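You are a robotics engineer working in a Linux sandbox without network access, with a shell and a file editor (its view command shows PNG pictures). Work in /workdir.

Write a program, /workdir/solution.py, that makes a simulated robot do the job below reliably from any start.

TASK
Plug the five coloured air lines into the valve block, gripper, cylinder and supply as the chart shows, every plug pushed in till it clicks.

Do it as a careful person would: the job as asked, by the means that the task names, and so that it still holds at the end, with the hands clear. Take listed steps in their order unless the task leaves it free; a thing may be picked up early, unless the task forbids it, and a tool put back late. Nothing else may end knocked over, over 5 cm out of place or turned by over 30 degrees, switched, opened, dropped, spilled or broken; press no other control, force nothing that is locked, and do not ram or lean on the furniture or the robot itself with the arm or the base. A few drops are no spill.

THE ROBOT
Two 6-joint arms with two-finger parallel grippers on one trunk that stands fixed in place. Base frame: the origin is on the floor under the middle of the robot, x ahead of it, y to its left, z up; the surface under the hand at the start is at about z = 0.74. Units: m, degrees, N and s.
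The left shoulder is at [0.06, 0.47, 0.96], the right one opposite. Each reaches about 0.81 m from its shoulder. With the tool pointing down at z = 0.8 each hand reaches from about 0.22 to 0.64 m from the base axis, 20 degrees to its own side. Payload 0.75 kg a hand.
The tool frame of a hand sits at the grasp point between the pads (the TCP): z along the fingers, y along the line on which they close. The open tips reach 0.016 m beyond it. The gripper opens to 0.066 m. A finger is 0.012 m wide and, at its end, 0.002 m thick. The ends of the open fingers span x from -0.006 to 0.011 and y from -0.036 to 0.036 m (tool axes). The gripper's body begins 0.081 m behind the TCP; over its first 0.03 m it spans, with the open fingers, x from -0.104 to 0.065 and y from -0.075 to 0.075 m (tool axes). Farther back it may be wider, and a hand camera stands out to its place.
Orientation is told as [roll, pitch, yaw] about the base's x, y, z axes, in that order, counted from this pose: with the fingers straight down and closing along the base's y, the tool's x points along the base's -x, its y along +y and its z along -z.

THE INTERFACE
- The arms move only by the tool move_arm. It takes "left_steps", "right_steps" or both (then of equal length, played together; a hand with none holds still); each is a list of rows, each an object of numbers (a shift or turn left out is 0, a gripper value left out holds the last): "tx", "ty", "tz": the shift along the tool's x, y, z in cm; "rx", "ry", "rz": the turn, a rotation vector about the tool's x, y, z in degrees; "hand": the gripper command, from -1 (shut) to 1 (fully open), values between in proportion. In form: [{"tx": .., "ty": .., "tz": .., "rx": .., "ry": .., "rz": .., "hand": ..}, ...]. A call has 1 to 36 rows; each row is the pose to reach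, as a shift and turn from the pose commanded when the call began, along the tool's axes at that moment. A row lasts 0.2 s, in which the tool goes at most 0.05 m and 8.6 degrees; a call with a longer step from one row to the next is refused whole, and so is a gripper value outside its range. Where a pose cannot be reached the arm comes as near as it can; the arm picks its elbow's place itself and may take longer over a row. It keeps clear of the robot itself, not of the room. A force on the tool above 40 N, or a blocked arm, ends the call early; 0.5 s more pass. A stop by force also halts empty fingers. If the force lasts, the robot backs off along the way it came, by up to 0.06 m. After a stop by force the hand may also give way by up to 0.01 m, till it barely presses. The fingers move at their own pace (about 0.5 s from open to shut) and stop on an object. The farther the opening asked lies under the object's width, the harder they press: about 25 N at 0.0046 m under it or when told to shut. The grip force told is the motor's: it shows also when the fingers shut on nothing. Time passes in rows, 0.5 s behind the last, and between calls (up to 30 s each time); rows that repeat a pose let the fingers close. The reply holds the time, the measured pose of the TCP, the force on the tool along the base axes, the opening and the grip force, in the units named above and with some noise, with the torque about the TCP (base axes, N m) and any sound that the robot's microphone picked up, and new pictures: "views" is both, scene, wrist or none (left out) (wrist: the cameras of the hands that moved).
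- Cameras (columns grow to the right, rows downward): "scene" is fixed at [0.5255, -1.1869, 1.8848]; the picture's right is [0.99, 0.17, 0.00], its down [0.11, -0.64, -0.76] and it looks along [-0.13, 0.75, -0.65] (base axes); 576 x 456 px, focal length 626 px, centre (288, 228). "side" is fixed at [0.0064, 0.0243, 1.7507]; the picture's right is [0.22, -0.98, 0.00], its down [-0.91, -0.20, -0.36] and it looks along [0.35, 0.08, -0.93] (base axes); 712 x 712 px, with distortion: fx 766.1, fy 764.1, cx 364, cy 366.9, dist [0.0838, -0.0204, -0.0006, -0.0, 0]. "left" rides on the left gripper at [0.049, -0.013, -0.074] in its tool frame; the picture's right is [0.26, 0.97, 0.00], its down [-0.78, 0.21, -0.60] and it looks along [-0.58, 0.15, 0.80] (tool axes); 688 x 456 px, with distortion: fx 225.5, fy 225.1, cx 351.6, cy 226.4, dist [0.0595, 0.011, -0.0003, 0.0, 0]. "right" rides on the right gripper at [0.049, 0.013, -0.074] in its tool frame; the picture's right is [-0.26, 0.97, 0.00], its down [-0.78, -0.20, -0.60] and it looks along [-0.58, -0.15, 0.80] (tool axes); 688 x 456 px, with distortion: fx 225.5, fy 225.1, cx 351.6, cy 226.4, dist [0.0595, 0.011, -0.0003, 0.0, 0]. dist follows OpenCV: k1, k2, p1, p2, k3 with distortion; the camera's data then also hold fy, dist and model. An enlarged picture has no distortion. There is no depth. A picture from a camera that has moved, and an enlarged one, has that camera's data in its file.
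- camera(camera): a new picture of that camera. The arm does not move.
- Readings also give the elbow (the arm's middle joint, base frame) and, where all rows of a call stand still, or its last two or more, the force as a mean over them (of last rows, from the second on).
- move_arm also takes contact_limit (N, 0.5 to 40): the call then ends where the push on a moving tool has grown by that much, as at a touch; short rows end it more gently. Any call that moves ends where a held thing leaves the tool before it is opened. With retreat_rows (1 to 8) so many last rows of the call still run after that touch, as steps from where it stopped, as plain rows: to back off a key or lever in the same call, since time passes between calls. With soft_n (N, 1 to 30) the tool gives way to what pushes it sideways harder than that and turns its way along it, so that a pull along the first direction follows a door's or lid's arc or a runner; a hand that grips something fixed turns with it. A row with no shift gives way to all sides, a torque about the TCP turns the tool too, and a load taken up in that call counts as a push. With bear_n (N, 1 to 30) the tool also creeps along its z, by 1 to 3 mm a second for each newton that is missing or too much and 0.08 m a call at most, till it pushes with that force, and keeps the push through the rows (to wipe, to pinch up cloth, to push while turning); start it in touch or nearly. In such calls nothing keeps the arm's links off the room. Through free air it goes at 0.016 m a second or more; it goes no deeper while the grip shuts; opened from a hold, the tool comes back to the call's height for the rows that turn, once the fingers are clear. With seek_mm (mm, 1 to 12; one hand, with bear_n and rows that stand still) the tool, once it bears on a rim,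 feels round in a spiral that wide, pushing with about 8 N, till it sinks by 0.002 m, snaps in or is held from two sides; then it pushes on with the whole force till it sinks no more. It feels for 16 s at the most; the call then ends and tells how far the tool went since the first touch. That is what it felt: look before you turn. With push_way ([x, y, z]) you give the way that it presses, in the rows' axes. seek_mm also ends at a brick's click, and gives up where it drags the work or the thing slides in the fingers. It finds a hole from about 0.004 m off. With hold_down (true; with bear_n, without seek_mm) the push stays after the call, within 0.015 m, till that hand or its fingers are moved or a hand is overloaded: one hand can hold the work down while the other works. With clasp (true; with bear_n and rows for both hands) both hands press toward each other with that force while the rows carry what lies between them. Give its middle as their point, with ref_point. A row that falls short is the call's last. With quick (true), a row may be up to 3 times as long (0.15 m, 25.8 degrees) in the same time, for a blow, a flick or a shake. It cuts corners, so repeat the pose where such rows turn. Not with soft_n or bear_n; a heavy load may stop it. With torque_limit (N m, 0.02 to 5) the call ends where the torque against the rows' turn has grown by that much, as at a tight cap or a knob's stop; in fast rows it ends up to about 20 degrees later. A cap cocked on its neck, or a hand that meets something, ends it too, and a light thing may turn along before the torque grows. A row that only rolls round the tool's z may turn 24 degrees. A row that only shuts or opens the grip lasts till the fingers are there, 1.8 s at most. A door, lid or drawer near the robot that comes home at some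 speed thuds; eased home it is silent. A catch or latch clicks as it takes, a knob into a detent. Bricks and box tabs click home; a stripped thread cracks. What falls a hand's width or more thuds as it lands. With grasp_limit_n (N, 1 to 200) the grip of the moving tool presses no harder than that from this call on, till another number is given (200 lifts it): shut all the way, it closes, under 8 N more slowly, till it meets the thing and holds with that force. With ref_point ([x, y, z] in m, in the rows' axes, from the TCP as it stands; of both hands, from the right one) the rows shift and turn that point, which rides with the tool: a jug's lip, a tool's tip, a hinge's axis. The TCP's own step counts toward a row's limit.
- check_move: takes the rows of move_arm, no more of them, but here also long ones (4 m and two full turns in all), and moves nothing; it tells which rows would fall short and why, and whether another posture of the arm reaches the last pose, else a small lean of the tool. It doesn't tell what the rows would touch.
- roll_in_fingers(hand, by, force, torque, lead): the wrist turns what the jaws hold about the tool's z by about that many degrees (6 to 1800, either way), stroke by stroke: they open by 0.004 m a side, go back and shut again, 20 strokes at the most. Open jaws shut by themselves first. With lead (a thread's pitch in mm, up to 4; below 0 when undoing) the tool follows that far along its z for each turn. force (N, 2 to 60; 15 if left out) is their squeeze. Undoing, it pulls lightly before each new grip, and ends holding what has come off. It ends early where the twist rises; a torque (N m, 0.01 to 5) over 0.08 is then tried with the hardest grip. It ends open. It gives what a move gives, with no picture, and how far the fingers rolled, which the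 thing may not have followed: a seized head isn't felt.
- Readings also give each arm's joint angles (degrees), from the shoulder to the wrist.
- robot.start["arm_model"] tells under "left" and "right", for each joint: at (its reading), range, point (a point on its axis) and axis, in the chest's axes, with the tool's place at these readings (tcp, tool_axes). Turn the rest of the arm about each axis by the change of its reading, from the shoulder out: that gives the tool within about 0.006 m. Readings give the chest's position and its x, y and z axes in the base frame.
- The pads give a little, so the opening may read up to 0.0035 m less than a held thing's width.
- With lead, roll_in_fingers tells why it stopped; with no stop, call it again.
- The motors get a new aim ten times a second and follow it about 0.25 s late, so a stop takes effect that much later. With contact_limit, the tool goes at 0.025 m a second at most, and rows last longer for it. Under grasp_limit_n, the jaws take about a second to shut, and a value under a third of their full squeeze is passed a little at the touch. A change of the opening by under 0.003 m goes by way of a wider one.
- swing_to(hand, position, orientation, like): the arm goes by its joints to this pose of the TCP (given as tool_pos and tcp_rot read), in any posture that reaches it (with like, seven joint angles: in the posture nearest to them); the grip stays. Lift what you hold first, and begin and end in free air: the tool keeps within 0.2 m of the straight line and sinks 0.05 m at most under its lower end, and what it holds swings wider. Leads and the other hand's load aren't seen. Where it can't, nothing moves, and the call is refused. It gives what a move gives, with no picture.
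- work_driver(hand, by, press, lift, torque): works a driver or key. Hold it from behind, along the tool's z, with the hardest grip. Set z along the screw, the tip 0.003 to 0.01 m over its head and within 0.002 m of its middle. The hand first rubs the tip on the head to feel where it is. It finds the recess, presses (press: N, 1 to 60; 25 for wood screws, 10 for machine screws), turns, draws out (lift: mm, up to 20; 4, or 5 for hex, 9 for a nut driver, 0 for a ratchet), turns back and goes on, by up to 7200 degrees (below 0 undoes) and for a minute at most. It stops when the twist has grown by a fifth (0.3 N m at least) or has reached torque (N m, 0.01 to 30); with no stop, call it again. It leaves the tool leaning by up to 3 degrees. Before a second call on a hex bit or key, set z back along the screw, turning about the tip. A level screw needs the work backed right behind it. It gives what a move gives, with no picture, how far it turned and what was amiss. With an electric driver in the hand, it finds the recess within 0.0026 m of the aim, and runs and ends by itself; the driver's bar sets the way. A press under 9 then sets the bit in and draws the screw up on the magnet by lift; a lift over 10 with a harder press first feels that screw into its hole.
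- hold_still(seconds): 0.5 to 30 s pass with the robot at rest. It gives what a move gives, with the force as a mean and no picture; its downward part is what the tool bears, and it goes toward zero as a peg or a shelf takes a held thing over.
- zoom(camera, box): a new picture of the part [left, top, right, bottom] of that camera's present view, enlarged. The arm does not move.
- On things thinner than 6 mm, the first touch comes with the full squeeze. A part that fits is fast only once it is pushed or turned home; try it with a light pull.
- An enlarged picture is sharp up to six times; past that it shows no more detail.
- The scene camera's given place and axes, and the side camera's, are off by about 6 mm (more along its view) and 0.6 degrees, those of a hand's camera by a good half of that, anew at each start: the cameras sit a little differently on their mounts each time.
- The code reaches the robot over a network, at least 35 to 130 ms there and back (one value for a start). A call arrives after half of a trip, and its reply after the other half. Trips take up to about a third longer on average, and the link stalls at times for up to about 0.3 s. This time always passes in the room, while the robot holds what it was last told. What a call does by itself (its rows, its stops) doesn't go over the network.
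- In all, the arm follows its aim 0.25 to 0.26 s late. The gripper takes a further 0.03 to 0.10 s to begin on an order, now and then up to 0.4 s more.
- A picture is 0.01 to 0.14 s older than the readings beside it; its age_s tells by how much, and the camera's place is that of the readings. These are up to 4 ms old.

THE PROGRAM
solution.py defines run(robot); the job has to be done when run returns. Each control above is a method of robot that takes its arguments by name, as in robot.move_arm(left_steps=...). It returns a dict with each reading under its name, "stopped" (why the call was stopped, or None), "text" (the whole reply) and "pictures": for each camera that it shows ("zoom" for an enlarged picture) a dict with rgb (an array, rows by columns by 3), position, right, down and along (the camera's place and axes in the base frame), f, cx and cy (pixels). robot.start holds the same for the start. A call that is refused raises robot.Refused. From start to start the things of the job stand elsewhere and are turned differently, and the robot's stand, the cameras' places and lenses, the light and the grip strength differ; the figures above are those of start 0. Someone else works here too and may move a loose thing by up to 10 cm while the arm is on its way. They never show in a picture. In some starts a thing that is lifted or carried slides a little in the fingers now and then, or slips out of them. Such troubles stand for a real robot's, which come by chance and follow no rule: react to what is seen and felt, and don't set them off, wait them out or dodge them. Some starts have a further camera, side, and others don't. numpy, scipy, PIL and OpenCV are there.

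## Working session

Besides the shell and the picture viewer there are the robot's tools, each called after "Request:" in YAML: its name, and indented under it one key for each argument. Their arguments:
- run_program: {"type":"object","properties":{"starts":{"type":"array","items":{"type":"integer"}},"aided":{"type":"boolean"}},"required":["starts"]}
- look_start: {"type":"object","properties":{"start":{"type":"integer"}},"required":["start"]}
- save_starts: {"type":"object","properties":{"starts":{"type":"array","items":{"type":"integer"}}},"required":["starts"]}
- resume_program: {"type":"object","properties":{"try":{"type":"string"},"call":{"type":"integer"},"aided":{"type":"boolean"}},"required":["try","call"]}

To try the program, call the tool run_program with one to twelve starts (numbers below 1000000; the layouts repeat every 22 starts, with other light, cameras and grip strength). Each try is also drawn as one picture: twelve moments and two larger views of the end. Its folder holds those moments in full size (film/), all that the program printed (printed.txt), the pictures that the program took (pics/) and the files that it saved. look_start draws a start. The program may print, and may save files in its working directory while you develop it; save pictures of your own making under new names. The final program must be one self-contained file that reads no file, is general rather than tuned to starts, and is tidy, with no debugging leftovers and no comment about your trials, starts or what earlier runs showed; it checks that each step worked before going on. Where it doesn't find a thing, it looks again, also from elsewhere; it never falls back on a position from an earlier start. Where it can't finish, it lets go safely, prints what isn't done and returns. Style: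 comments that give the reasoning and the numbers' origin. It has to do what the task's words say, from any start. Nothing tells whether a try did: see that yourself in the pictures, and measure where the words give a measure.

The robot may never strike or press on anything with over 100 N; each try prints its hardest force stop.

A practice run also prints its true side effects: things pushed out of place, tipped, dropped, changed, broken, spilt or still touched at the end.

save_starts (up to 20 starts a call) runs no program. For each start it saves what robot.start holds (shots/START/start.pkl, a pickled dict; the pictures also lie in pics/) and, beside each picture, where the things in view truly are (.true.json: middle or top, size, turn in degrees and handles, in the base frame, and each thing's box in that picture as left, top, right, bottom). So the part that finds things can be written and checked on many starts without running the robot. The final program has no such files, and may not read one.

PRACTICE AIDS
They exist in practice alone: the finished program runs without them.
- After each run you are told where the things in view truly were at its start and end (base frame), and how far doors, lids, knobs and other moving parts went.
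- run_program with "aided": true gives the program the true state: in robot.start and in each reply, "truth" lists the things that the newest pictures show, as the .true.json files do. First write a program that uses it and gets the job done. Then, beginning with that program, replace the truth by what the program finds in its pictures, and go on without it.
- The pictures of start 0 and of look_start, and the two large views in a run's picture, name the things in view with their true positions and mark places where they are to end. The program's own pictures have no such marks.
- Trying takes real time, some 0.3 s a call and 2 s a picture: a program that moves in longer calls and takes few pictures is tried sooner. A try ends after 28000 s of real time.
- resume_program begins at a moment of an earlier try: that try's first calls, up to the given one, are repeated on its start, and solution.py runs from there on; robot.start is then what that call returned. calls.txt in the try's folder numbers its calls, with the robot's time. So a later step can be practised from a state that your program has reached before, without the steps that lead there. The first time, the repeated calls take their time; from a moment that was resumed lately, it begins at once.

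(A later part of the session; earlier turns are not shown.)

```bash
cd /workdir; cat src/00_head.py src/05_job.py src/60_plan.py
```

```text
import collections
import copy
import functools
import itertools
import math

import cv2
import numpy as np
from scipy import ndimage, sparse
from scipy.optimize import least_squares
from scipy.sparse.csgraph import dijkstra
from scipy.spatial import cKDTree
from scipy.spatial.transform import Rotation


# The ports in the order in which they stand, and in which the chart draws them, from left to
# right, each with its distance (m) along the row from the first; measured on the units.
PORTS = {"AIR": 0.0, "OPEN": 0.0786, "CLOSE": 0.1226, "A": 0.2076, "B": 0.2496, "P": 0.2916,
         "C": 0.3336, "D": 0.3756, "PUSH": 0.4866, "PULL": 0.5466}
ALONG = np.array(list(PORTS.values()))
# The chart's five lines.
LINES = {"yellow": ("AIR", "P"), "green": ("OPEN", "B"), "blue": ("CLOSE", "A"),
         "red": ("C", "PULL"), "black": ("D", "PUSH")}
TABLE = 0.740
PORT_Z = TABLE + 0.040
LYING_Z = TABLE + 0.007     # a plug is 14 mm across its flats

HOVER = 0.045       # how far over a grasp the hand takes a last look
LET_GO = 0.024      # the opening that frees a plug
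SEATED = -0.0135    # a seated plug's middle, from the mouth: its nipple is 9 mm deep
STAND_OFF = np.array([-0.075, 0, 0.028])    # from the mouth to where a plug is carried, over the other hoses
NOTHING = np.zeros((0, 4))    # as clutter
RISKY = 25          # the cost of a move that may pull out a plug; an easy one costs 1 to 5


class Grasp:
    """A way to take a lying plug, by a point so far along its axis, or else a hose."""

    def __init__(self, arm, state, tilt, lean, width, along=0.0, hose=False):
        self.arm, self.state, self.hose = arm, state, hose
        self.tilt, self.lean, self.width, self.along = tilt, lean, width, along

    def depth(self):
        """How far the tips go past the axis: till the shut fingers' lowest corner meets the table.
        For a hose they bear on it."""
        floor, half = (-0.001, 0.003) if self.hose else (0, 0.008)
        up = np.abs(attitude(0, self.tilt, self.lean)[2])
        return min((self.state[2] - TABLE - floor - 0.0013 - up[:2] @ [0.0078, half]) / up[2], 0.006)

    def pose(self, state=None):
        state = self.state if state is None else state
        R = attitude(state[3], self.tilt, self.lean)
        return state[:3] + self.along * plug_axes(state)[:, 0] + self.depth() * R[:, 2] - R @ TIP, R

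    def hold(self):
        p, R = self.pose()
        return Hold(self.arm, np.array([*(self.state[:3] - p) @ R @ DOWN, 0, self.tilt, 0]))

    def reachable(self, state=None):
        p, R = self.pose(state)
        return self.arm.reaches(p, R) and self.arm.reaches(p - HOVER * R[:, 2], R)

    def clearance(self, room, state=None):
        p, R = self.pose(state)
        return min(room.clearance(self.arm, p - back * R[:, 2], R, self.width) for back in (0, 0.02, HOVER))

    def gap(self, balls):
        """How far these balls are from the wedge that the open fingers take up and close over."""
        p, R = self.pose()
        x, y, z = ((balls[:, :3] - p) @ R - TIP).T
        up = np.maximum(-z, 0)
        outside = np.maximum(np.maximum(x - 0.17 * up, -x - 0.37 * up) - 0.005, np.abs(y) - self.width / 2 - 0.0012 - 0.5 * up)
        return (np.maximum(outside, z) - balls[:, 3]).min(initial=1)

    def strain(self):
        """The cost of an awkward posture."""
        return ramp(self.arm.chain.stretch(*self.pose()), 0.93, 0.985) + (self.lean / 0.35) ** 2


class Hold:
    """How a plug sits in a hand: its state in the axes that the hand has at attitude(0)."""

    def __init__(self, arm, state):
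        self.arm, self.state, self.view = arm, state, None

    def pose(self, middle, yaw, lean):
        """The tool's pose that holds the plug level there."""
        axes = rz(yaw) @ rx(lean) @ plug_axes(self.state * [1, 1, 1, 1, 1, 0]).T
        return middle - axes @ self.state[:3], axes @ DOWN

    def parts(self, tool, state, parts=(BODY, SLEEVE)):
        return [tool[0] + part @ (tool[1] @ DOWN).T for part in plug_parts(state, parts)]


def lean_at_port(room, hold, port):
    """The cost and the lean with which a hand can best push a held plug into a port, or None."""
    arm, row, options = hold.arm, room.row, []
    for lean in np.radians([0, 8, -8, 16, -16, 24, -24, 32, -32, 40, -40]):
        p, R = hold.pose(row.mouth(port) + SEATED * row.axes[:, 0], row.yaw, lean)
        if arm.reaches(p, R) and arm.reaches(p + STAND_OFF, R) and arm.reaches(p - HOVER * R[:, 2], R):
            clearance = min(room.clearance(arm, p - back * R[:, 2], R, width) for back, width in ((0, 0.013), (0, LET_GO), (0.02, LET_GO)))
            if clearance > 0.002:
                options.append((abs(lean) + ramp(arm.chain.stretch(p, R), 0.93, 0.985) + ramp(clearance, 0.006, 0.002), lean))
    return min(options, default=None)


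def dragged(plug, start, goals, length):
    """The tracks of a plug whose hose is dragged, by a point so far behind it, straight to each
    goal. Drawn, it trails. Pushed, the hose bows by 20 mm and then shoves it like a rod."""
    tracks, shortest = [np.tile(plug, (len(goals), 1))], np.linalg.norm(plug - start) - 0.02
    for hands in np.linspace(start, goals, 30)[1:]:
        leash = tracks[-1] - hands
        tracks.append(hands + unit(leash) * np.linalg.norm(leash, axis=1, keepdims=True).clip(shortest, length))
    return np.array(tracks)


class Planner:
    """Chooses the next move for a scene: an end, a grasp, and a port or a place to lay it."""

    def __init__(self, scene, arms, failures, moves, nudge):
        self.scene, self.room, self.arms = scene, scene.room, arms
        self.nudge = nudge                             # how far the fingers may push other hoses aside
        self.failures, self.moves = failures, moves    # (colour, place) of failed grasps; moves made per colour
        self.loose = sorted((end for ends in scene.ends.values() for end in ends if not end.port),
                            key=lambda end: (not end.overhangs, self.back(end.place)))
        self.fast = [colour for colour, ports in LINES.items() if self.room.seated.issuperset(ports)]
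        self.port_costs = {}

    def choose(self):
        """A line is finished before the next is begun, as each new loop covers more of the table.
        For the same reason those nearest the units go first, unless others lie in their way.
        A plug left under a loop of the row's other half will hook it and draw it across. The
        three lines of the left half go first, as that leaves only two such plugs.

        Before that, ends are fetched into the open that could only get worse off: one that hangs
        over the edge would run off the table and take other lines with it, and one that is too
        near the units to be taken would be walled in by the plugs in their ports."""
        move = self.first_shift(end for end in self.loose if end.overhangs or self.cramped(end) and not self.direct(end, NOTHING))
        if move:
            return move
        lines = []
        for colour in dict.fromkeys(end.colour for end in self.loose):
            ends = [end for end in self.loose if end.colour == colour]
            ways = sorted(((self.direct(end, self.scene.clutter(LINES, end)), end) for end in ends),
                          key=lambda way: way[0][0] + 10 * self.slack(way[1]) - 3 * self.cramped(way[1]) if way[0] else math.inf)
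            cost = sum(way[0] if way and not self.pinned(end, LINES) else 8 if self.direct(end, NOTHING) else 2 for way, end in ways)
            cost += 30 * min(self.back(end.tail) for end in ends) - 35 * (len(ends) == 1)
            cost += 18 * (PORTS[LINES[colour][0]] > PORTS["P"])
            cost += 4 * sum(self.cramped(end, LINES[colour]) for end in self.loose if end not in ends)
            cost -= 30 * ramp(min(self.scene.inland[self.scene.cell(end.tail)] for end in ends), 0.025, 0.015)    # about to fall
            lines.append((cost + 4 * sum(colour == failed for failed, _ in self.failures), ways))
        for _, ways in sorted(lines, key=lambda line: line[0]):
            way, end = ways[0]
            if way:
                port = self.port_for(end)
                first = [other for other in self.loose
                         if (self.pinned(end, self.fast) if other is end else self.cramped(other, PORTS if other is end.other else [port]))]
                return self.first_shift(first) or (end, way[1], port)
            move = self.first_shift((end for _, end in ways), math.inf)
            if move:
                return move
        return self.first_shift(self.loose, math.inf, math.inf)

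    def first_shift(self, ends, patience=6, limit=RISKY):
        """A move that shifts one of these ends, unless its line has had so many moves already."""
        for end in ends:
            shift = self.moves[end.colour] < patience and self.shift(end, limit)
            if shift:
                return end, *shift
        return None

    def back(self, points):
        """How far these points are before the mouths."""
        return (self.room.row.origin[:2] - points[..., :2]) @ self.room.row.axes[:2, 0]

    def cramped(self, end, ports=PORTS):
        """Whether a plug in one of these ports would leave the fingers no room round a loose one."""
        return self.back(end.place) < 0.075 and any(abs(self.room.row.mouth(port)[1] - end.place[1]) < 0.055 for port in ports)

    def pinned(self, end, colours):
        """How far behind a plug's middle the last of these lines lies over it that must not be hooked, or 0.
        Within 60 mm it would ride up on the fingers; a loop far from both ports would be drawn taut."""
        if end.state is None:
            return 0
        behind = np.arange(0.001, 0.2, 0.002)
        track = np.column_stack([np.interp(behind, np.append(0, 0.024 + 0.005 * np.arange(len(end.hose))), axis)
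                                 for axis in np.vstack([end.state[:3], end.hose]).T])
        far = sum(np.linalg.norm(track - self.room.row.mouth(port), axis=1) for port in LINES[end.colour]) > 0.63
        hooked = [self.scene.lies_over(colour, end.colour, track) & ((behind < 0.06) | far & (colour in self.fast))
                  for colour in colours if colour != end.colour]
        return max((behind[where].max(initial=0) for where in hooked), default=0)

    def port_for(self, end):
        """The free port of its line; of two, the left plug gets the left one, so the hose makes no loop."""
        free = [port for port in LINES[end.colour] if port != end.other.port]
        return free[0] if end.tail[1] > end.other.tail[1] else free[-1]

    def slack(self, end):
        """How much nearer to the other end a plug gets in its port. Drawn, that end just trails,
        but a hose that is pushed shoves it anywhere, so the plug that makes less slack goes first."""
        span = lambda point: np.linalg.norm(point[:2] - end.other.tail)
        return max(span(end.tail) - span(self.room.row.mouth(self.port_for(end))), 0)

    def port_cost(self, grasp, port):
        """What it costs to take a plug so held into a port, even if its hose pitches it by 5 degrees
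        in the fingers; infinite if that can't be done."""
        key = grasp.arm, grasp.tilt, grasp.along, port
        if key not in self.port_costs:
            holds = [Grasp(grasp.arm, grasp.state, grasp.tilt + pitch, 0, 0.022, grasp.along).hold() for pitch in np.radians([-5, 5])]
            self.port_costs[key] = np.mean([(lean_at_port(self.room, hold, port) or [math.inf])[0] for hold in holds])
        return self.port_costs[key]

    def failed_at(self, colour, point):
        return sum(colour == failed and np.linalg.norm(place[:2] - point[:2]) < 0.015 for failed, place in self.failures)

    def plug_grasps(self, end, clutter):
        """The ways to get the fingers round a lying plug and nothing else, each with its cost."""
        if end.state is None or self.failed_at(end.colour, end.state) >= 2:
            return
        clutter = clutter[np.linalg.norm(clutter[:, :2] - end.state[:2], axis=1) < 0.07]
        for arm, tilt, lean in itertools.product(self.arms, np.radians([20, 12, 28, 36]), np.radians([0, 10, -10, 20, -20, 28, -28])):
            plain = Grasp(arm, end.state, tilt, lean, 0.022, -0.003)
            if plain.reachable():
                cost = plain.strain() + ((tilt - 0.35) / 0.28) ** 2
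                for width, along in itertools.product((0.022, 0.018), (-0.003, -0.007, 0.001)):
                    grasp = Grasp(arm, end.state, tilt, lean, width, along)
                    gap = grasp.gap(clutter) + self.nudge
                    if gap > -0.001 and grasp.depth() > (0.0015 if along < -0.005 else -0.0015):
                        yield cost + 0.8 * (width < 0.02) + 120 * abs(along + 0.003) + 4 * ramp(gap, 0.004, -0.001), grasp

    def hose_grasps(self, end, k):
        """Likewise for the k-th point of an end's hose."""
        point, toward = end.hose[k], end.hose[k - 2] - end.hose[k + 2]
        if point[2] > HOSE_Z + 0.001 or self.failed_at(end.colour, point):
            return
        clutter = self.scene.clutter(LINES)
        own = np.linalg.norm(clutter[:, None, :3] - end.hose[max(k - 6, 0):k + 7], axis=2).min(1) < 1e-6
        clutter = clutter[~own & (np.linalg.norm(clutter[:, :2] - point[:2], axis=1) < 0.07)]
        for arm, flip, tilt, lean in itertools.product(self.arms, (0, math.pi), np.radians([5, 20]), np.radians([0, 12, -12, 22, -22])):
            grasp = Grasp(arm, np.array([*point, math.atan2(toward[1], toward[0]) + flip, 0, 0]), tilt, lean, 0.014, hose=True)
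            gap = grasp.gap(clutter) + self.nudge
            if gap > 0.001 and grasp.reachable():
                yield grasp.strain() + 2 * tilt + 3 * ramp(gap, 0.007, 0.001), grasp

    def cheapest(self, options):
        """Of (cost, grasp) pairs the cheapest that keeps clear of the units, or None."""
        best = None
        for cost, grasp in sorted(options, key=lambda option: option[0]):
            if cost >= (best[0] if best else math.inf):
                break
            clearance = grasp.clearance(self.room)
            cost += 3 * ramp(clearance, 0.008, 0.002)
            if clearance > 0.002 and not (best and cost >= best[0]):
                best = cost, grasp
        return best

    def direct(self, end, clutter):
        """The cost and the grasp that best take a plug from where it lies into its port, or None."""
        port = self.port_for(end)
        return self.cheapest((cost + self.port_cost(grasp, port), grasp) for cost, grasp in self.plug_grasps(end, clutter))

    def handy(self, state, port):
        """Whether a plug that lay free there could be taken to the port with ease."""
        grasps = [Grasp(arm, state, tilt, 0, 0.022, -0.003) for arm in self.arms for tilt in np.radians([20, 28, 36])]
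        return any(self.port_cost(grasp, port) < math.inf and grasp.reachable() and grasp.arm.chain.stretch(*grasp.pose()) < 0.95
                   for grasp in grasps)

    def shift(self, end, limit):
        """How to bring a plug that is hemmed in, hidden or out of reach into the open: a grasp on
        it or, if need be, on its hose, and the state in which that is to be laid down."""
        handles, clutter, pinned = [], self.scene.clutter(LINES, end), self.pinned(end, self.fast)
        for arm in self.arms:
            best = self.cheapest(option for option in self.plug_grasps(end, clutter) if option[1].arm is arm)
            handles += [(*best, 0.0)] if best else []
        for k in range(4, len(end.hose) - 4, 3):
            options = list(self.hose_grasps(end, k))
            for arm in self.arms:
                best = self.cheapest(option for option in options if option[1].arm is arm)
                handles += [(best[0] + 2 + 0.1 * k, best[1], 0.024 + 0.005 * k)] if best else []
        # From under a finished loop a plug is drawn out backward; a loose line would just ride along.
        beyond, best = [handle for handle in handles if handle[2] > pinned], None
        if pinned and (beyond or self.direct(end, clutter)):
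            handles = beyond
        for cost, grasp, length in sorted(handles, key=lambda handle: handle[0]):
            goal = cost < limit and self.goal_for(end, grasp, length, limit - cost)
            if goal:
                limit, best = cost + goal[0], (grasp, goal[1])
        return best

    def margin(self, points):
        """How far these points are from the table's edge and from the small parts 0.2 m left of the row."""
        return np.minimum(self.scene.inland[self.scene.cell(points)], self.room.row.origin[1] + 0.19 - points[..., 1])

    def upset(self, end, hands, plugs):
        """The cost of what a drag does to the other lines, for these tracks of the hand and the plug.
        A loose line rides along on the hose or is ploughed up by the plug. If the hand crosses
        one that is raised or held fast, it may hook that and pull a plug out."""
        costs = np.zeros(hands.shape[1])
        for colour, ends in self.scene.ends.items():
            if ends and colour != end.colour:
                balls = self.scene.clutter([colour])
                (apart, nearest), (plug_apart, _) = map(cKDTree(balls[:, :2]).query, (hands[2:], plugs[8:]))
                over, fast = self.scene.lies_over(colour, end.colour, end.hose).any(), colour in self.fast
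                costs += ((apart < 0.008) * np.where(fast | (balls[nearest, 2] > HOSE_Z + 0.008), RISKY, 5 if over else 1)).max(0)
                if not fast:
                    costs += 3 * (plug_apart < 0.008).any(0) + 20 * over * np.linalg.norm(hands[-1] - hands[0], axis=1)
        return costs

    def goal_for(self, end, grasp, length, limit=math.inf):
        """The cost and the state to which best to move a grasp that is so far behind the plug's middle."""
        scene, start = self.scene, grasp.state[:2]
        goals = self.room.row.world(np.array(list(itertools.product(np.arange(-0.27, -0.07, 0.015), np.arange(-0.62, 0.09, 0.015), [0]))))[:, :2]
        middle, tether = end.place, HOSE - length - end.missing
        if end.overhangs:    # as if the table went on
            middle, length = middle + (end.missing + 0.024) * unit(middle - end.hose[10, :2]), length + end.missing
        others = cKDTree(np.vstack([scene.clutter(set(LINES) - {end.colour})[:, :2], end.other.tail]))
        direction = lambda way: np.arctan2(way[..., 1], way[..., 0])
        if grasp.hose:
            tracks, pinned = dragged(middle, start, goals, length), self.pinned(end, self.fast)
            plugs = tracks[-1]
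            yaws = direction(plugs - goals)
            turns = wrap(yaws - direction(middle - start))
            costs = np.abs(turns) + self.upset(end, np.linspace(start, goals, 30), tracks)
            if pinned:
                costs += 100 * np.maximum(pinned + 0.04 - np.linalg.norm(plugs - middle, axis=1), 0)
            if not end.other.port:    # which must not be shoved off the table or up to the units
                before, after = end.other.place, dragged(end.other.place, start, goals, tether + 0.048)[-1]
                costs += 12 * np.linalg.norm(after - before, axis=1)
                costs += 100 * ramp(self.margin(after) - min(self.margin(before), 0.045), 0, -0.03)
                costs += 15 * ramp(self.back(after) - min(self.back(before), 0.06), 0, -0.04)
        else:
            # Laid down pointing away from its other end, it won't be swung about by its hose.
            turns = np.repeat(np.radians([0, 40, -40, 80, -80]), len(goals))
            plugs = goals = np.tile(goals, (5, 1))
            yaws = grasp.state[3] + turns
            costs = np.abs(wrap(yaws - direction(goals - end.other.tail)))
        space, back = others.query(plugs)[0], self.back(plugs)
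        inland = np.minimum(self.margin(plugs), self.margin(goals))
        costs += 8 * ramp(space, 0.04, 0.012) + 5 * ramp(back, 0.09, 0.025) ** 2 + 2 * ramp(inland, 0.09, 0.025)
        costs += 8 * np.linalg.norm(goals - start, axis=1)
        fine = (space > 0.012) & (np.linalg.norm(plugs - middle, axis=1) > 0.025) & (others.query(goals)[0] > 0.012)
        fine &= (back > min(self.back(middle) + 0.015, 0.08)) & (inland > 0.025) & (costs < limit)
        if end.other.port:
            fine &= np.linalg.norm(goals - end.other.tail, axis=1) < tether - 0.03
        for k in np.flatnonzero(fine)[np.argsort(costs[fine])]:
            goal = np.array([*goals[k], grasp.state[2], grasp.state[3] + turns[k], 0, 0])
            if (grasp.reachable(goal) and self.handy(np.array([*plugs[k], LYING_Z, yaws[k], 0, 0]), self.port_for(end))
                    and abs(grasp.arm.joints_for(*grasp.pose(goal))[5] - grasp.arm.joints_for(*grasp.pose())[5]) < math.pi
                    and grasp.clearance(self.room, goal) > 0.005):
                return costs[k], goal
        return None
```

```bash
cd /workdir; cat src/70_work.py src/80_run.py
```

```text
CARRY = np.array([0, 0, 0.06])    # over the hoses that stand out of the ports


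def look_at_plug(arm, colour, state):
    """From just above, where the plug lies that is expected about here."""
    sight = sight_of(arm.look(HOVER_BOX), colour)
    rough, likeness = plug_near(*sight[:2], state, 0.014, state[3] + np.radians([-20, -10, 0, 10, 20]))
    # The likeness is vague along the plug, so the outline is fitted from several places there.
    starts = [rough + [*along * plug_axes(rough)[:, 0], 0, 0, 0] for along in (0, -0.004, 0.004)]
    exact, share = max((fit_outline([sight], plug_parts, start, np.array([0.002, 0.002, 0.001, 0.1, 0.05, 0.1]),
                                    (0.003, 0.002, 0.0015, 0.001, 0.001)) for start in starts), key=lambda fit: fit[1])
    if likeness < (0.5 if share > 0.4 else 0.8):    # the corner of some larger part reaches 0.75
        raise Failed(f"the {colour} plug is not where it was seen")
    return exact if share > 0.4 else rough


def look_at_hose(arm, colour, state):
    """Likewise for a piece of hose: the 20 mm strip that has its colour, with none beside it."""
    view = arm.look(HOVER_BOX)
    image = coloured(view, colour)
    strip = np.array([[[x, y, 0] for x in np.linspace(-0.01, 0.01, 9)] for y in (-0.0012, 0.0012, -0.0042, 0.0042)])
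    states = [np.array([*state[:3] + side * plug_axes(state)[:, 1], state[3] + twist, 0, 0])
              for side in np.arange(-0.008, 0.0081, 0.0005) for twist in np.radians([-18, -12, -6, 0, 6, 12, 18])]
    pixels = view.project(np.array([near[:3] + strip @ plug_axes(near).T for near in states]))
    likeness = sample(image * view.seen, pixels).mean(2) @ [0.5, 0.5, -0.3, -0.3]
    if likeness.max() < 0.5:
        raise Failed(f"the {colour} hose is not where it was seen")
    return np.mean([near for near, like in zip(states, likeness) if like > likeness.max() - 0.03], 0)


def look_at_hold(hold, colour):
    """Measure how the plug sits in the fingers: by its flats or by its edges. The pads keep it
    centred and straight, so it can only slide and pitch; if it plainly has, the fit is begun anew."""
    view = hold.view = hold.arm.look(GRIP_BOX)
    sights = [sight_of(view, colour)]
    fit = lambda start: fit_outline(sights, lambda state: hold.parts(view.tool, state), start,
                                    np.array([0.0015, 0.0004, 0.0015, 0.015, 0.07, 0.1]), (0.004, 0.003, 0.002, 0.001, 0.001, 0.001))
    best = lambda changes: max((fit(hold.state + change) for change in changes), key=lambda result: result[1])
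    state, share = best([0, 0, 0, 0, 0, roll] for roll in (0, math.pi / 8))
    if share < 0.6:
        other = fit(best([x, 0, z, 0, pitch, 0] for x in (0, 0.005, -0.005) for z in (0, 0.003, -0.003) for pitch in (0, 0.3, -0.3))[0])
        if other[1] > share + 0.1:
            state, share = other
    if share < 0.4:
        raise Failed(f"the {colour} plug does not show in the fingers as it should")
    hold.state = state


def look_at_port(room, hold, colour, port):
    """With the plug held before it, where the mouth is; None if it doesn't show."""
    look_at_hold(hold, colour)
    view, mouth = hold.view, room.row.mouth(port)
    seen = view.seen * uncovered(view, hold.parts(view.tool, hold.state, (BODY, *STEEL)))
    pixel, fit = port_near(view, brass(view.rgb), mouth, 0.007, seen)
    if fit < 0.6:
        return None
    # The picture tells a ray. Along it, the port's height is known better than its distance.
    ray, trust = view.rays(pixel), np.array([1 / 0.002, 0, 1 / 0.001]) ** 2
    return view.place + ray * (ray * trust @ (mouth - view.place)) / (ray * trust @ ray)


def viewpoints(room, hold, port, lean):
    """Places for the plug's middle from which the port shows between the fingers, the best first."""
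    row, view = room.row, hold.view
    rim = row.mouth(port) + np.column_stack([np.zeros(24), np.vstack([circle(BORE, 12), circle(0.007, 12)])])
    seen = view.seen * uncovered(view, hold.parts(view.tool, hold.state, (BODY, *STEEL)))
    places = []
    for back, side in itertools.product((0.012, 0.016, 0.021), np.arange(-0.008, 0.0081, 0.002)):
        middle = row.mouth(port) + row.axes @ rx(lean) @ [-NOSE - back, side, 0]
        p, R = hold.pose(middle, row.yaw, lean)
        shown = sample(seen, view.project(view.tool[0] + (rim - p) @ R @ view.tool[1].T)).mean()
        places.append((shown - 5 * back - 10 * abs(side), middle))
    return [middle for _, middle in sorted(places, key=lambda place: -place[0])]


def take(room, colour, grasp):
    """Look once more from just above, go down and close the fingers."""
    arm = grasp.arm
    p, R = grasp.pose()
    room.make_way(arm)
    arm.grip(LET_GO)
    room.travel(arm, p - HOVER * R[:, 2], R)
    grasp.state = (look_at_hose if grasp.hose else look_at_plug)(arm, colour, grasp.state)
    p, R = grasp.pose()
    arm.settle(p - 0.016 * R[:, 2], R, [0.002, 0.002, 0.004], width=grasp.width)
    arm.settle(p, R, [0.002, 0.002, 0.0012], step=0.008)
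    if grasp.hose:    # 2 N on the table let the hand sink as a leaning finger closes and so rises
        arm.slide(arm.pose()[0] - [0, 0, 0.003], R)
    stopped = arm.grip(0)
    # The pads give up to 2 mm on the 14 mm plug and up to 3.5 mm on the 5 mm hose.
    if stopped or abs(arm.width - (0.0033 if grasp.hose else 0.0133)) > 0.0022:
        arm.grip(grasp.width)
        raise Failed(f"the fingers did not close on the {colour} {'hose' if grasp.hose else 'plug'} alone")
    if grasp.hose:
        arm.grip(0, 3)    # held this lightly, a hose that snags slips out before it pulls a plug (10 N)


def lay_down(room, grasp, state, height=0.03):
    """Carry what is held to where it is to lie, and let go 2 mm over the table."""
    arm = grasp.arm
    p, R = grasp.pose(state)
    room.travel(arm, p + [0, 0, height], R)
    arm.slide(p + [0, 0, 0.002], R, step=0.012, may_stop=True)
    arm.grip(grasp.width)


def push_home(arm, p, R, way):
    """From just before the pose with the nipple at the mouth, push in with a rising force till
    it clicks. Friction lets the joints follow unevenly, so the aim is moved against any drift."""
    depth = lambda: (arm.pose()[0] - p) @ way
    drift = lambda: arm.pose()[0] - p - depth() * way
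    aim, arm.clicked = p.copy(), False
    for approaches_left in (2, 1, 0):
        arm.follow([arm.joints_for(aim + ahead * way, R) for ahead in (-0.001, 0.002)])
        if np.linalg.norm(drift()) < 0.0014 or depth() > 0.0012 or not approaches_left:
            break
        aim -= 0.4 * drift()
        arm.slide(aim - 0.005 * way, R)
    lead = arm.aim - arm.joints_for(aim + 0.002 * way, R)
    for ahead, force in ((5, 6), (8, 12), (9, 16), (10, 20), (11, 24), (11, 27), (11, 29)):
        aim = p + np.clip(aim - p - 0.6 * drift(), -0.0025, 0.0025)    # a drift that lasts is the bore's own place
        joints = arm.joints_for(aim + ahead / 1000 * way, R)
        stopped = arm.command([joints + lead + arm.give(joints, force * way)])
        if arm.clicked or stopped or force > 10 and depth() < 0.002:    # the last: on the rim
            break
    arm.relax()
    return arm.clicked


def plug_in(room, colour, grasp, port):
    """Lift a plug that has been taken, carry it to its port and push it in till it clicks."""
    arm, row, hold = grasp.arm, room.row, grasp.hold()
    way = row.axes[:, 0]
    p, R = arm.pose()
    hold.state[[0, 2]] = ((grasp.state[:3] - p) @ R @ DOWN)[[0, 2]]
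    arm.slide(p - CARRY[2] * R[:, 2], R, step=0.015)
    look_at_hold(hold, colour)

    def best_lean():
        best = lean_at_port(room, hold, port)
        if best is None:
            raise Failed(f"the {colour} plug sits in the fingers so that it can't reach {port}")
        return best[1]

    room.travel(arm, *hold.pose(row.mouth(port) + STAND_OFF, row.yaw, best_lean()))
    # The port's distance from the camera is the least certain, so that is what further attempts
    # vary. To take it as too near does less harm: the plug then comes high, and sags as it goes in.
    for attempt, nearer in enumerate((0.0012, 0.0032, -0.0008, 0.005)):
        lean, before = best_lean(), hold.state
        arm.slide(*hold.pose(viewpoints(room, hold, port, lean)[2 * attempt], row.yaw, lean))
        mouth = look_at_port(room, hold, colour, port)
        if mouth is None or abs(hold.state[4] - before[4]) > 0.1:
            continue
        p, R = hold.pose(mouth + nearer * unit(hold.view.place - mouth) - NOSE * way, row.yaw, lean)
        arm.settle(p - 0.004 * way, R, [0.002, 0.0012, 0.0015])
        if push_home(arm, p, R, way):
            room.seated.add(port)
            arm.grip(LET_GO)
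            return
        arm.slide(p - 0.014 * way, R, step=0.008)
    raise Failed(f"the {colour} plug did not click into {port}")


def look_at_seat(room, arm, colour, port):
    """From just above, a seated plug's state and how far it stands out; None if it doesn't show.
    The port is measured in the same picture, so the camera's own error cancels."""
    row, view = room.row, arm.look(HOVER_BOX)
    way, mouth, sights = row.axes[:, 0], row.mouth(port), [sight_of(view, colour)]
    starts = [[*mouth + (SEATED - out) * way, row.yaw, 0, roll] for out in (0, 0.004, 0.008) for roll in (0, math.pi / 8)]
    state, share = max((fit_outline(sights, plug_parts, start, np.array([0.003, 0.002, 0.0001, 0.03, 0.03, 0.1]),
                                    (0.003, 0.002, 0.0015, 0.001, 0.001)) for start in starts), key=lambda fit: fit[1])
    if share < 0.3:
        return None
    pixel, fit = port_near(view, brass(view.rgb), mouth, 0.004, view.seen * uncovered(view, plug_parts(state, (BODY, STEEL[0]))))
    return state, ((view.on_level(pixel, PORT_Z) if fit > 0.6 else mouth) - state[:3]) @ way + SEATED


def seat_grasp(room, arms, port):
    """The best way to take a plug that is in its port."""
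    row, options, room = room.row, [], copy.copy(room)
    room.seated = room.seated - {port}    # that plug itself is no obstacle
    state = np.array([*row.mouth(port) + SEATED * row.axes[:, 0], row.yaw, 0, 0])
    for arm, tilt in itertools.product(arms, np.radians([20, 28, 36])):
        best = lean_at_port(room, Grasp(arm, state, tilt, 0, LET_GO, -0.003).hold(), port)
        if best:
            options.append((best[0] + tilt + 0.2 * (arm is not room.working), Grasp(arm, state, tilt, best[1], LET_GO, -0.003)))
    if not options:
        raise Failed(f"no hand reaches {port}")
    return min(options, key=lambda option: option[0])[1]


def check_seat(room, arms, port):
    """Look closely at a plug that has clicked, and press it home again if a hose has tugged it back."""
    colour = next(colour for colour in LINES if port in LINES[colour])
    grasp, way = seat_grasp(room, arms, port), room.row.axes[:, 0]
    arm = grasp.arm
    for presses_left in (2, 1, 0):
        p, R = grasp.pose()
        room.travel(arm, p - HOVER * R[:, 2], R, LET_GO)
        seen = look_at_seat(room, arm, colour, port)
        if seen is None or seen[1] < 0.0013 or not presses_left:
            break
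        p, R = grasp.pose(seen[0])
        arm.settle(p - 0.016 * R[:, 2], R, [0.002, 0.002, 0.004])
        arm.settle(p, R, [0.002, 0.0012, 0.002], step=0.008)
        arm.grip(0)
        lead, joints = arm.aim - arm.joints, arm.joints_for(arm.pose()[0] + seen[1] * way, R)
        for force in (12, 18, 22):
            if arm.command([joints + lead + arm.give(joints, force * way)]):
                break
        arm.relax()
        arm.grip(LET_GO)
        arm.back_off(HOVER)
    if seen is None or seen[1] > 0.003:    # the latch lets go at 3 mm
        room.seated.remove(port)

def make_move(planner, end, grasp, goal):
    """Take a plug or hose to its goal. If that fails, it is laid down for a new grasp."""
    room, arm = planner.room, grasp.arm
    take(room, end.colour, grasp)
    try:
        if isinstance(goal, str):
            plug_in(room, end.colour, grasp, goal)
        else:
            height = 0.02 if grasp.hose else 0.045    # a hose is kept low, so that its plug trails
            arm.back_off(height)
            lay_down(room, grasp, goal, height)
    except Failed:
        if arm.width > 0.01:
            p, R = arm.pose()
            arm.slide(p + [-0.02, 0, 0], R, may_stop=True)
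            arm.slide(p + [-0.04, 0, 0.03], R, may_stop=True)
            spot = planner.goal_for(end, grasp, 0)
            lay_down(room, grasp, spot[1] if spot else grasp.state, 0.045)
        raise


def withdraw(arm):
    """Let go of whatever is in the fingers, and draw them up till they are well over all hoses."""
    if arm.width < 0.015:
        arm.relax()
        arm.grip(0.02)
    p, R = arm.pose()
    if p[2] < TABLE + 0.09:
        arm.back_off((TABLE + 0.1 - p[2]) / -R[2, 2], may_stop=True)


def connect(arms, room):
    """Look at the table, make one move and look again, till all ten plugs are in and home."""
    failures, moves, blanks = [], collections.Counter(), 0
    for _ in range(50):
        try:
            # Where the pictures leave nothing to do, look again from a little to each side, and dare more.
            scene = Scene(survey(arms, room, (0, 0.07, -0.07, 0.03)[blanks]), room)
            room.seated = {end.port for ends in scene.ends.values() for end in ends if end.port}
            if len(room.seated) == len(PORTS):
                for port in PORTS:
                    check_seat(room, arms, port)
                if len(room.seated) == len(PORTS):
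                    return
                continue
            planner = Planner(scene, arms, failures, moves, 0.003 * blanks)
            move = planner.choose()
            blanks = 0 if move else blanks + 1
            if blanks == 4:
                print("Giving up, as no way is left to take the remaining plugs.")
                return
            if move:
                moves[move[0].colour] += 1
                failures.append((move[0].colour, move[1].state))
                make_move(planner, *move)
                failures.pop()
        except Failed as why:
            print(f"Trying again, as {why}.")
        withdraw(room.working)


def run(robot):
    arms, room = [Arm(robot, side) for side in ("left", "right")], Room()
    try:
        calibrate(arms, room)
        connect(arms, room)
        room.make_way(None)
    except (Failed, robot.Refused) as why:
        print(f"Giving up, as {why}.")
        if room.working:
            withdraw(room.working)
    missing = [f"{colour} in {port}" for colour, ports in LINES.items() for port in ports if port not in room.seated]
    print("Not done: " + ", ".join(missing) + "." if missing else "All ten plugs have clicked in and are seen to be home.")
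```

```bash
cd /workdir; cat src/10_arm.py src/25_hand.py
```

```text
def rx(a):
    c, s = math.cos(a), math.sin(a)
    return np.array([[1, 0, 0], [0, c, -s], [0, s, c]])


def ry(a):
    c, s = math.cos(a), math.sin(a)
    return np.array([[c, 0, s], [0, 1, 0], [-s, 0, c]])


def rz(a):
    c, s = math.cos(a), math.sin(a)
    return np.array([[c, -s, 0], [s, c, 0], [0, 0, 1]])


def turn(vector):
    return cv2.Rodrigues(np.asarray(vector, float))[0]


def turn_vector(R):
    return Rotation.from_matrix(R).as_rotvec()


def unit(v):
    v = np.asarray(v, float)
    return v / np.linalg.norm(v, axis=-1, keepdims=True)


def wrap(a):
    return (a + math.pi) % (2 * math.pi) - math.pi


DOWN = np.diag([-1.0, 1.0, -1.0])   # the tool's axes with the fingers straight down


def attitude(yaw, tilt=0.0, lean=0.0):
    """Tool axes for a plug that points along yaw: the fingers slant toward its tip by tilt,
    and the hand leans about the plug's axis, to the plug's right, by lean (radians)."""
    return rz(yaw) @ rx(lean) @ ry(-tilt) @ DOWN


class Chain:
    """Kinematics of one arm: waist, shoulder, elbow and a wrist whose three axes meet."""

    def __init__(self, model, chest):
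        used = [0, 1, 3, 4, 5, 6]    # the third of the seven joints is fixed
        point = np.array(model["point"])[used]
        at = np.radians(model["at"])[used]
        mirror = np.sign(model["axis"][0][2])
        self.sign = np.array([mirror, 1, 1, mirror, 1, mirror])
        self.range = np.radians(model["range"])[used]
        self.shoulder = point[1] + chest
        upper = point[2] - point[1]
        self.upper = np.linalg.norm(upper)
        self.fore = np.linalg.norm(point[4] - point[2])
        self.hand = np.linalg.norm(np.array(model["tcp"]) - point[4])
        out = rz(mirror * at[0]).T @ upper
        self.bend = math.atan2(out[0], out[2]) - at[1]   # the upper arm's slant at reading 0

    def forward(self, q):
        a = q * self.sign
        waist = rz(a[0])
        fore = waist @ ry(a[1] + a[2])
        R = fore @ rz(a[3]) @ ry(a[4]) @ rz(a[5])
        elbow = self.shoulder + self.upper * (waist @ ry(a[1] + self.bend))[:, 2]
        return elbow + self.fore * fore[:, 2] + self.hand * R[:, 2], R

    def stretch(self, p, R):
        """How far the wrist is from the shoulder, as a share of the straight arm."""
        return np.linalg.norm(p - self.hand * R[:, 2] - self.shoulder) / (self.upper + self.fore)

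    def inverse(self, p, R):
        """Elbow-up joints for a pose; out of reach, those of the straight arm."""
        w = p - self.hand * R[:, 2] - self.shoulder
        waist = math.atan2(w[1], w[0])
        d = min(np.linalg.norm(w), self.upper + self.fore - 1e-6)
        inner = math.acos(np.clip((self.upper ** 2 + d * d - self.fore ** 2) / (2 * self.upper * d), -1, 1))
        outer = math.acos(np.clip((self.fore ** 2 + d * d - self.upper ** 2) / (2 * self.fore * d), -1, 1))
        line = math.atan2(math.hypot(w[0], w[1]), w[2])
        shoulder, fore = line - inner - self.bend, line + outer
        M = (rz(waist) @ ry(fore)).T @ R
        return self.sign * [waist, shoulder, fore - shoulder, math.atan2(M[1, 2], M[0, 2]),
                            math.acos(np.clip(M[2, 2], -1, 1)), math.atan2(M[2, 1], -M[2, 0])]

OPEN = 0.066
STIFFNESS = np.array([120, 600, 560, 50, 120, 25])    # N m per radian: the motors' torque over their lag
TIP = np.array([0.004, 0.0, 0.0148])    # the middle of the fingers' ends, in the tool frame
PLATFORM = np.array([0.163, 0.82])      # x and z of the edge of the robot's own platform


def finger(width, side):
    """Corners of one finger's last 55 mm in the tool frame, as fitted to its outline."""
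    corners = np.array([[9.0, -0.3, 14.8], [-0.9, -0.3, 14.8], [9.0, 1.2, 14.8], [-0.9, 1.2, 14.8],
                        [17.0, 5.5, -40.2], [-21.4, 5.5, -40.2], [18.7, 29.0, -40.2], [-21.4, 29.0, -40.2]]) / 1000
    return (corners + [0, width / 2, 0]) * [1, side, 1]


def lattice(x, y, z, gap=0.013):
    """Points on the faces of a box, given in mm."""
    axes = [np.linspace(a / 1000, b / 1000, 2 + int((b - a) / 1000 / gap)) for a, b in (x, y, z)]
    points = np.stack(np.meshgrid(*axes), -1).reshape(-1, 3)
    return points[((points == points.min(0)) | (points == points.max(0))).any(1)]


@functools.lru_cache(None)
def hand_points(width, own):
    """Points on the fingers and on the rest of the gripper, in the tool frame."""
    fingers = []
    for side in (1, -1):
        corners = finger(width, side)
        for share in np.linspace(0, 1, 9):
            level = (1 - share) * corners[:4] + share * corners[4:]
            fingers += [level, (level[::2] + level[1::2]) / 2]
    half = 500 * width
    rest = [lattice((-28, 28), (half + 8, half + 29), (-74, -48)),      # knuckles
            lattice((-28, 28), (-half - 29, -half - 8), (-74, -48)),
            lattice((-19, 19), (-75, 75), (-95, -74)),                  # rail
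            lattice((-42, 25), (-30, 30), (-110, -85), 0.02),           # motor
            lattice((-118, -62), (-25, 25), (-112, -88), 0.02),         # housing in front
            lattice((38, 64), (-13 * own - 12, -13 * own + 12), (-85, -73), 0.02)]    # camera
    return np.vstack(fingers), np.vstack(rest)


def uncovered(view, solids, margin=0.0008):
    """An image that is 0 where these convex solids, or the margin round them, hide the scene."""
    mask = np.ones(view.rgb.shape[:2], np.float32)
    for corners in solids:
        hull = cv2.convexHull(np.round(view.project(corners)).astype(np.int32))
        cv2.fillConvexPoly(mask, hull, 0)
        cv2.polylines(mask, [hull], True, 0, 1 + int(2 * margin * view.f / 0.09))    # 0.09 m from the lens
    return mask


class Failed(Exception):
    """A step did not work; the text says how that showed."""


class Arm:
    """One arm with its camera. Poses are true ones: the readings' errors are taken out."""

    def __init__(self, robot, side):
        self.robot, self.side = robot, side
        self.own = 1 if side == "left" else -1      # toward its own side of the table, along y
        self.chain = Chain(robot.start["arm_model"][side], np.array(robot.start["chest position"]))
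        self.rest = np.array([0.25, 0.45 * self.own, 1.05]), attitude(0)    # out of the other's way and sight
        p, R = self.read(robot.start)
        place, axes = camera_pose(robot.start["pictures"][side])
        self.mount = R.T @ (place - p), R.T @ axes  # the camera in the tool frame, as told
        self.true_mount = self.mount                # and as the fingers show it
        self.errors = np.zeros(len(ERROR_SIZES))
        self.aim = self.joints.copy()               # the joints of the commanded pose
        self.clicked = False                        # whether a latch was heard since this was reset

    def read(self, reply):
        p = np.array(reply[self.side + "_tool_pos"])
        R = Rotation.from_euler("xyz", reply[self.side + "_tcp_rot"], degrees=True).as_matrix() @ DOWN
        self.joints = self.chain.inverse(p, R)      # finer than the joint angles told
        self.width = reply[self.side + "_width"]
        self.force = np.array(reply[self.side + "_ft_force"])
        return p, R

    def bent(self, joints, errors):
        """How far the links truly are from these joint readings: an offset, and sag under gravity."""
        a = joints * self.chain.sign
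        fore = self.chain.fore * math.sin(a[1] + a[2])
        upper = self.chain.upper * math.sin(a[1] + self.chain.bend)
        down = -(ry(a[1] + a[2]) @ rz(a[3]))[2]
        hand = np.cross(ry(a[4])[:, 2], down)
        load = np.array([0, upper + fore, fore, hand[2], hand[1], 0])
        return (errors[:6] + errors[6:12] * load) * self.chain.sign

    def pose(self, joints=None, errors=None):
        joints = self.joints if joints is None else joints
        errors = self.errors if errors is None else errors
        p, R = self.chain.forward(joints + self.bent(joints, errors))
        return p + R @ errors[15:], R

    def joints_for(self, p, R):
        joints = self.chain.inverse(p - R @ self.errors[15:], R)
        return joints - self.bent(joints, self.errors)

    def reaches(self, p, R):
        """With a margin to the joints' ends, and to a straight arm or wrist, where they race.
        The robot also keeps the hand, as it reads it, 20 mm from its platform."""
        joints, margin = self.joints_for(p, R), math.radians(5)
        if p[0] < 0.33 and p[2] < 0.88:
            read, axes = self.chain.forward(joints)
            points = np.vstack(hand_points(0.026, self.own)) @ axes.T + read
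            if np.linalg.norm(np.maximum(points[:, ::2] - PLATFORM, 0), axis=1).min() < 0.02:
                return False
        return (self.chain.stretch(p, R) < 0.985 and joints[4] > 2 * margin
                and (joints > self.chain.range[:, 0] + margin).all() and (joints < self.chain.range[:, 1] - margin).all())

    def camera(self, joints=None, errors=None):
        errors = self.errors if errors is None else errors
        p, R = self.pose(joints, errors)
        twist = R @ turn(errors[12:15])    # about the fingertips, which stay where they were seen
        return p + R @ TIP + twist @ (self.true_mount[0] - TIP), twist @ self.true_mount[1]

    def look(self, box):
        """An enlarged picture; box is as for the left hand's camera, and mirrored for the right."""
        if self.own < 0:
            middle = self.robot.start["pictures"][self.side]["cx"]
            box = [2 * middle - box[2], box[1], 2 * middle - box[0], box[3]]
        picture = self.robot.zoom(camera=self.side, box=[int(b) for b in box])["pictures"]["zoom"]
        place, axes = camera_pose(picture)
        R = axes @ self.mount[1].T
        self.joints = self.chain.inverse(place - R @ self.mount[0], R)    # the arm creeps a little after a move
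        view = View(picture, *self.camera())
        view.joints, view.tool = self.joints, self.pose()
        p, R = view.tool
        view.seen = uncovered(view, [finger(self.width, side) @ R.T + p for side in (1, -1)])
        return view

    def lag(self, joints):
        """How far the command leads each joint when that turns down and when it turns up.

        Friction holds a joint till its command is this far ahead (degrees, from the readings);
        the shoulder also hangs under its command, the more the farther it reaches."""
        p, R = self.chain.forward(joints)
        reach = np.linalg.norm((p - self.chain.hand * R[:, 2] - self.chain.shoulder)[:2])
        return np.radians([-0.15, -2.4 * reach, -0.5, -0.22, -0.3, -0.17]), np.radians([0.15, 0.45, 0.5, 0.22, 0.3, 0.17])

    def follow(self, path, width=None, may_stop=False):
        """Run through these joint readings, a row each, leading every joint by its friction."""
        path = np.array(path)
        travel = np.abs(np.diff(np.vstack([self.joints, path]), axis=0)).sum(0)
        far = travel > math.radians(1.5)
        lead, last, aims = self.aim - self.joints, self.joints, []
        for joints in path:
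            down, up = self.lag(joints)
            way = np.where(np.abs(joints - last) > math.radians(0.08), np.sign(joints - last), 0)
            # On a short way a joint that has needed more lead than that keeps it.
            lead = np.where(way > 0, np.where(far, up, np.maximum(lead, up)),
                            np.where(way < 0, np.where(far, down, np.minimum(lead, down)), lead))
            last = np.where(way != 0, joints, last)
            aims.append(joints + lead)
        stopped = self.command(aims, width)
        if not stopped:
            # The commanded pose is never told, so long moves pull its estimate toward the known lag.
            self.aim += 0.4 * far * (self.joints + lead - self.aim)
        elif not may_stop:
            raise Failed("the plug slipped out" if "left the tool" in stopped else "the arm was stopped")

    def command(self, aims, width=None, **options):
        """Send the commanded joints as rows, split where a row would be over 50 mm or 8.6 degrees.
        Gives why the arm was stopped, or None."""
        def split(a, b):
            (p0, R0), (p1, R1) = self.chain.forward(a), self.chain.forward(b)
            if np.linalg.norm(p1 - p0) < 0.048 and np.linalg.norm(turn_vector(R0.T @ R1)) < math.radians(8.3):
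                return [b]
            return split(a, (a + b) / 2) + split((a + b) / 2, b)

        poses = [pose for a, b in zip([self.aim, *aims], aims) for pose in split(a, b)]
        for first in range(0, len(poses), 36):
            p0, R0 = self.chain.forward(self.aim)
            rows = []
            for self.aim in poses[first:first + 36]:
                p, R = self.chain.forward(self.aim)
                step = [*(100 * (p - p0) @ R0), *np.degrees(turn_vector(R0.T @ R))]
                rows.append(dict(zip(("tx", "ty", "tz", "rx", "ry", "rz"), map(float, step))))
                if width is not None:
                    rows[-1]["hand"] = float(np.clip(2 * width / OPEN - 1, -1, 1))
            reply = self.robot.move_arm(**{self.side + "_steps": rows}, **options)
            self.read(reply)
            self.clicked |= "snap" in reply.get("heard", "")
            if "now the measured one" in reply["text"]:
                self.aim = self.joints.copy()
            elif "out of reach" in reply["text"] and np.abs(self.aim - self.joints).max() > math.radians(1.5):
                self.aim = self.joints + np.mean(self.lag(self.joints), 0)
            if reply["stopped"]:
                return reply["stopped"]
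        return None

    def grip(self, width, force=200):
        return self.command([self.aim], width, grasp_limit_n=force)

    def relax(self):
        """Stay here, and press on nothing."""
        self.command([self.joints + np.mean(self.lag(self.joints), 0)])

    def give(self, joints, force):
        """How far the joints yield when the fingertips push with this force."""
        tip = lambda joints: (lambda p, R: p + R @ TIP)(*self.chain.forward(joints))
        levers = np.array([tip(joints + step) - tip(joints) for step in 1e-4 * np.eye(6)]) / 1e-4
        return levers @ force / STIFFNESS

    def swing(self, p, R, **options):
        """By the joints, which keeps within reach all the way; both ends must be high and clear."""
        goal = self.joints_for(p, R)
        self.follow(self.joints + eased(self.rows_to(p, R, 0.04))[:, None] * (goal - self.joints), **options)

    def rows_to(self, p, R, step):
        p0, R0 = self.pose()
        return int(max(np.linalg.norm(p - p0) / step, np.linalg.norm(turn_vector(R0.T @ R)) / math.radians(7))) + 1

    def slide(self, p, R, step=0.02, **options):
        """In a straight line."""
        p0, R0 = self.pose()
        twist = turn_vector(R0.T @ R)
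        self.follow([self.joints_for(p0 + t * (p - p0), R0 @ turn(t * twist))
                     for t in eased(self.rows_to(p, R, step))], **options)

    def settle(self, p, R, within, **options):
        """Slide to a pose till the arm is within (x, y, z) of it, as each move scatters by 1 mm,
        or till the table bears the fingers: friction alone reads under 8 N upward."""
        for _ in range(4):
            self.slide(p, R, **options)
            if self.force[2] > 9:
                return self.relax()
            if (np.abs(self.pose()[0] - p) < within).all():
                return None

    def back_off(self, distance, **options):
        """Draw the fingers out the way that they point."""
        p, R = self.pose()
        self.slide(p - distance * R[:, 2], R, step=0.015, **options)


def eased(count):
    """Shares of the way for so many rows, the last split in two so that the arm arrives gently."""
    return np.append(np.arange(1, count), [count - 0.3, count]) / count


# What the readings may be off by: six joint offsets, six sags per unit of load and the camera's
# three turns on its mount (radians), and the fingers' place on the wrist (m).
ERROR_SIZES = np.append(np.radians([0.6, 0.5, 0.5, 2.5, 2.5, 2.5, 1e-3, 1.2, 1.2, 0.4, 0.4, 1e-3, 0.4, 0.4, 0.1]), [0.001] * 3)
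```

```bash
cd /workdir; cat dev/sm.sh dev/seg.sh; dev/sm.sh 030_start65 | cut -c1-220 | tail -50
```

```text
#!/bin/bash
# sm.sh run : moves and what was said
grep -E "MOVE|SAY|STOP|CRASH|calibrated|hook error" /workdir/runs/$1/log.txt | sed -E 's/stopped in row/row/; s/\(the readings.*//; s/Trying again, as //; s/ cpu.*//; s/the force on the tool passed its limit at//; s/ +/ /g' | grep -v "SAY the arm was" | cut -c1-130 | head -${2:-1000}
#!/bin/bash
# seg.sh run from to : log lines between my call numbers, compact
awk -v a=$2 -v b=$3 '{n=$0; sub(/^\[ */,"",n); n+=0; if(n>=a&&n<=b) print}' /workdir/runs/$1/log.txt | sed -E 's/^\[ *([0-9]+) +[0-9]+\]/\1/; s/\(the readings.*//; s/ +/ /g; s/\[ /[/g; s/ \]/]/g; s/ cpu.*//; s/ w [0-9.]+$//' | cut -c1-130
[ 35 63] calibrated [504.3 293. 8.8] rms 0.28 [8, 7]
[ 44 77] MOVE yellow hose left [ -25.1 -133.5] 82 t/l [ 20. -12.] w/a [14. 0.] -> [ -75. -215.]
[ 71 115] MOVE yellow plug left [ -47.8 -156.5] 64 t/l [ 20. -10.] w/a [22. -3.] -> AIR
[100 154] MOVE yellow plug right [-112.5 -401.3] -80 t/l [20. 0.] w/a [22. -3.] -> P
[133 196] MOVE green plug right [ -20.6 -599.4] -85 t/l [20. 20.] w/a [22. -3.] -> [ -90. -575.]
[154 231] MOVE green plug left [ -97.4 -107. ] 105 t/l [20. 0.] w/a [22. -3.] -> OPEN
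[182 270] MOVE green plug right [ -93.8 -486.4] -80 t/l [28. 0.] w/a [22. -3.] -> B
[217 315] MOVE blue plug left [-154.8 -38.3] 77 t/l [ 20. -28.] w/a [22. -3.] -> CLOSE
[252 371] MOVE red plug right [-180.7 -614. ] -85 t/l [20. 0.] w/a [22. -3.] -> PULL
[281 409] MOVE red plug right [-246.6 -188.6] 105 t/l [20. 0.] w/a [22. -3.] -> C
[316 454] MOVE black plug right [-136.9 -472.9] -75 t/l [20. 0.] w/a [22. -3.] -> PUSH
[346 493] MOVE black hose right [-119.2 -363.8] 98 t/l [5. 0.] w/a [14. 0.] -> [ -90. -470.]
[371 530] MOVE black hose right [-167.2 -166.2] 90 t/l [ 20. -22.] w/a [14. 0.] -> [-195. -260.]
[381 546] SAY the fingers did not close on the black hose alone.
[393 562] MOVE black plug right [-136.9 -155. ] 91 t/l [ 28. -10.] w/a [18. -3.] -> D
[430 608] NO MOVE
[439 620] NO MOVE
[448 631] NO MOVE
[457 642] NO MOVE
[457 642] SAY Giving up, as no way is left to take the remaining plugs.
[458 646] SAY Not done: blue in A.
```

```bash
cd /workdir; ls runs/030_start65/dbg | grep scene | tr '\n' ' '; cd dev; cat mo.py; python3 mo.py ../v/a.png 2 800 ../runs/030_start65/dbg/{217,252,281,316,393,430}_scene.jpg
```

```text
044_scene.jpg 071_scene.jpg 100_scene.jpg 133_scene.jpg 154_scene.jpg 182_scene.jpg 217_scene.jpg 252_scene.jpg 281_scene.jpg 316_scene.jpg 346_scene.jpg 371_scene.jpg 393_scene.jpg 430_scene.jpg 439_scene.jpg 448_scene.jpg 457_scene.jpg import sys,cv2,numpy as np
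# mo.py out cols width files...
out,cols,w=sys.argv[1],int(sys.argv[2]),int(sys.argv[3]); ims=[]
for f in sys.argv[4:]:
    im=cv2.imread(f); im=cv2.resize(im,(w,round(im.shape[0]*w/im.shape[1])),interpolation=cv2.INTER_AREA if w<im.shape[1] else cv2.INTER_CUBIC)
    cv2.putText(im,f.split('/')[-1][:-4],(4,16),0,0.55,(255,0,255),2); ims.append(im)
rows=[]
for i in range(0,len(ims),cols):
    r=ims[i:i+cols]; h=max(x.shape[0] for x in r)
    r=[cv2.copyMakeBorder(x,0,h-x.shape[0],0,0,cv2.BORDER_CONSTANT) for x in r]
    r+= [np.zeros((h,w,3),np.uint8)]*(cols-len(r)); rows.append(np.hstack(r))
cv2.imwrite(out,np.vstack(rows))
```

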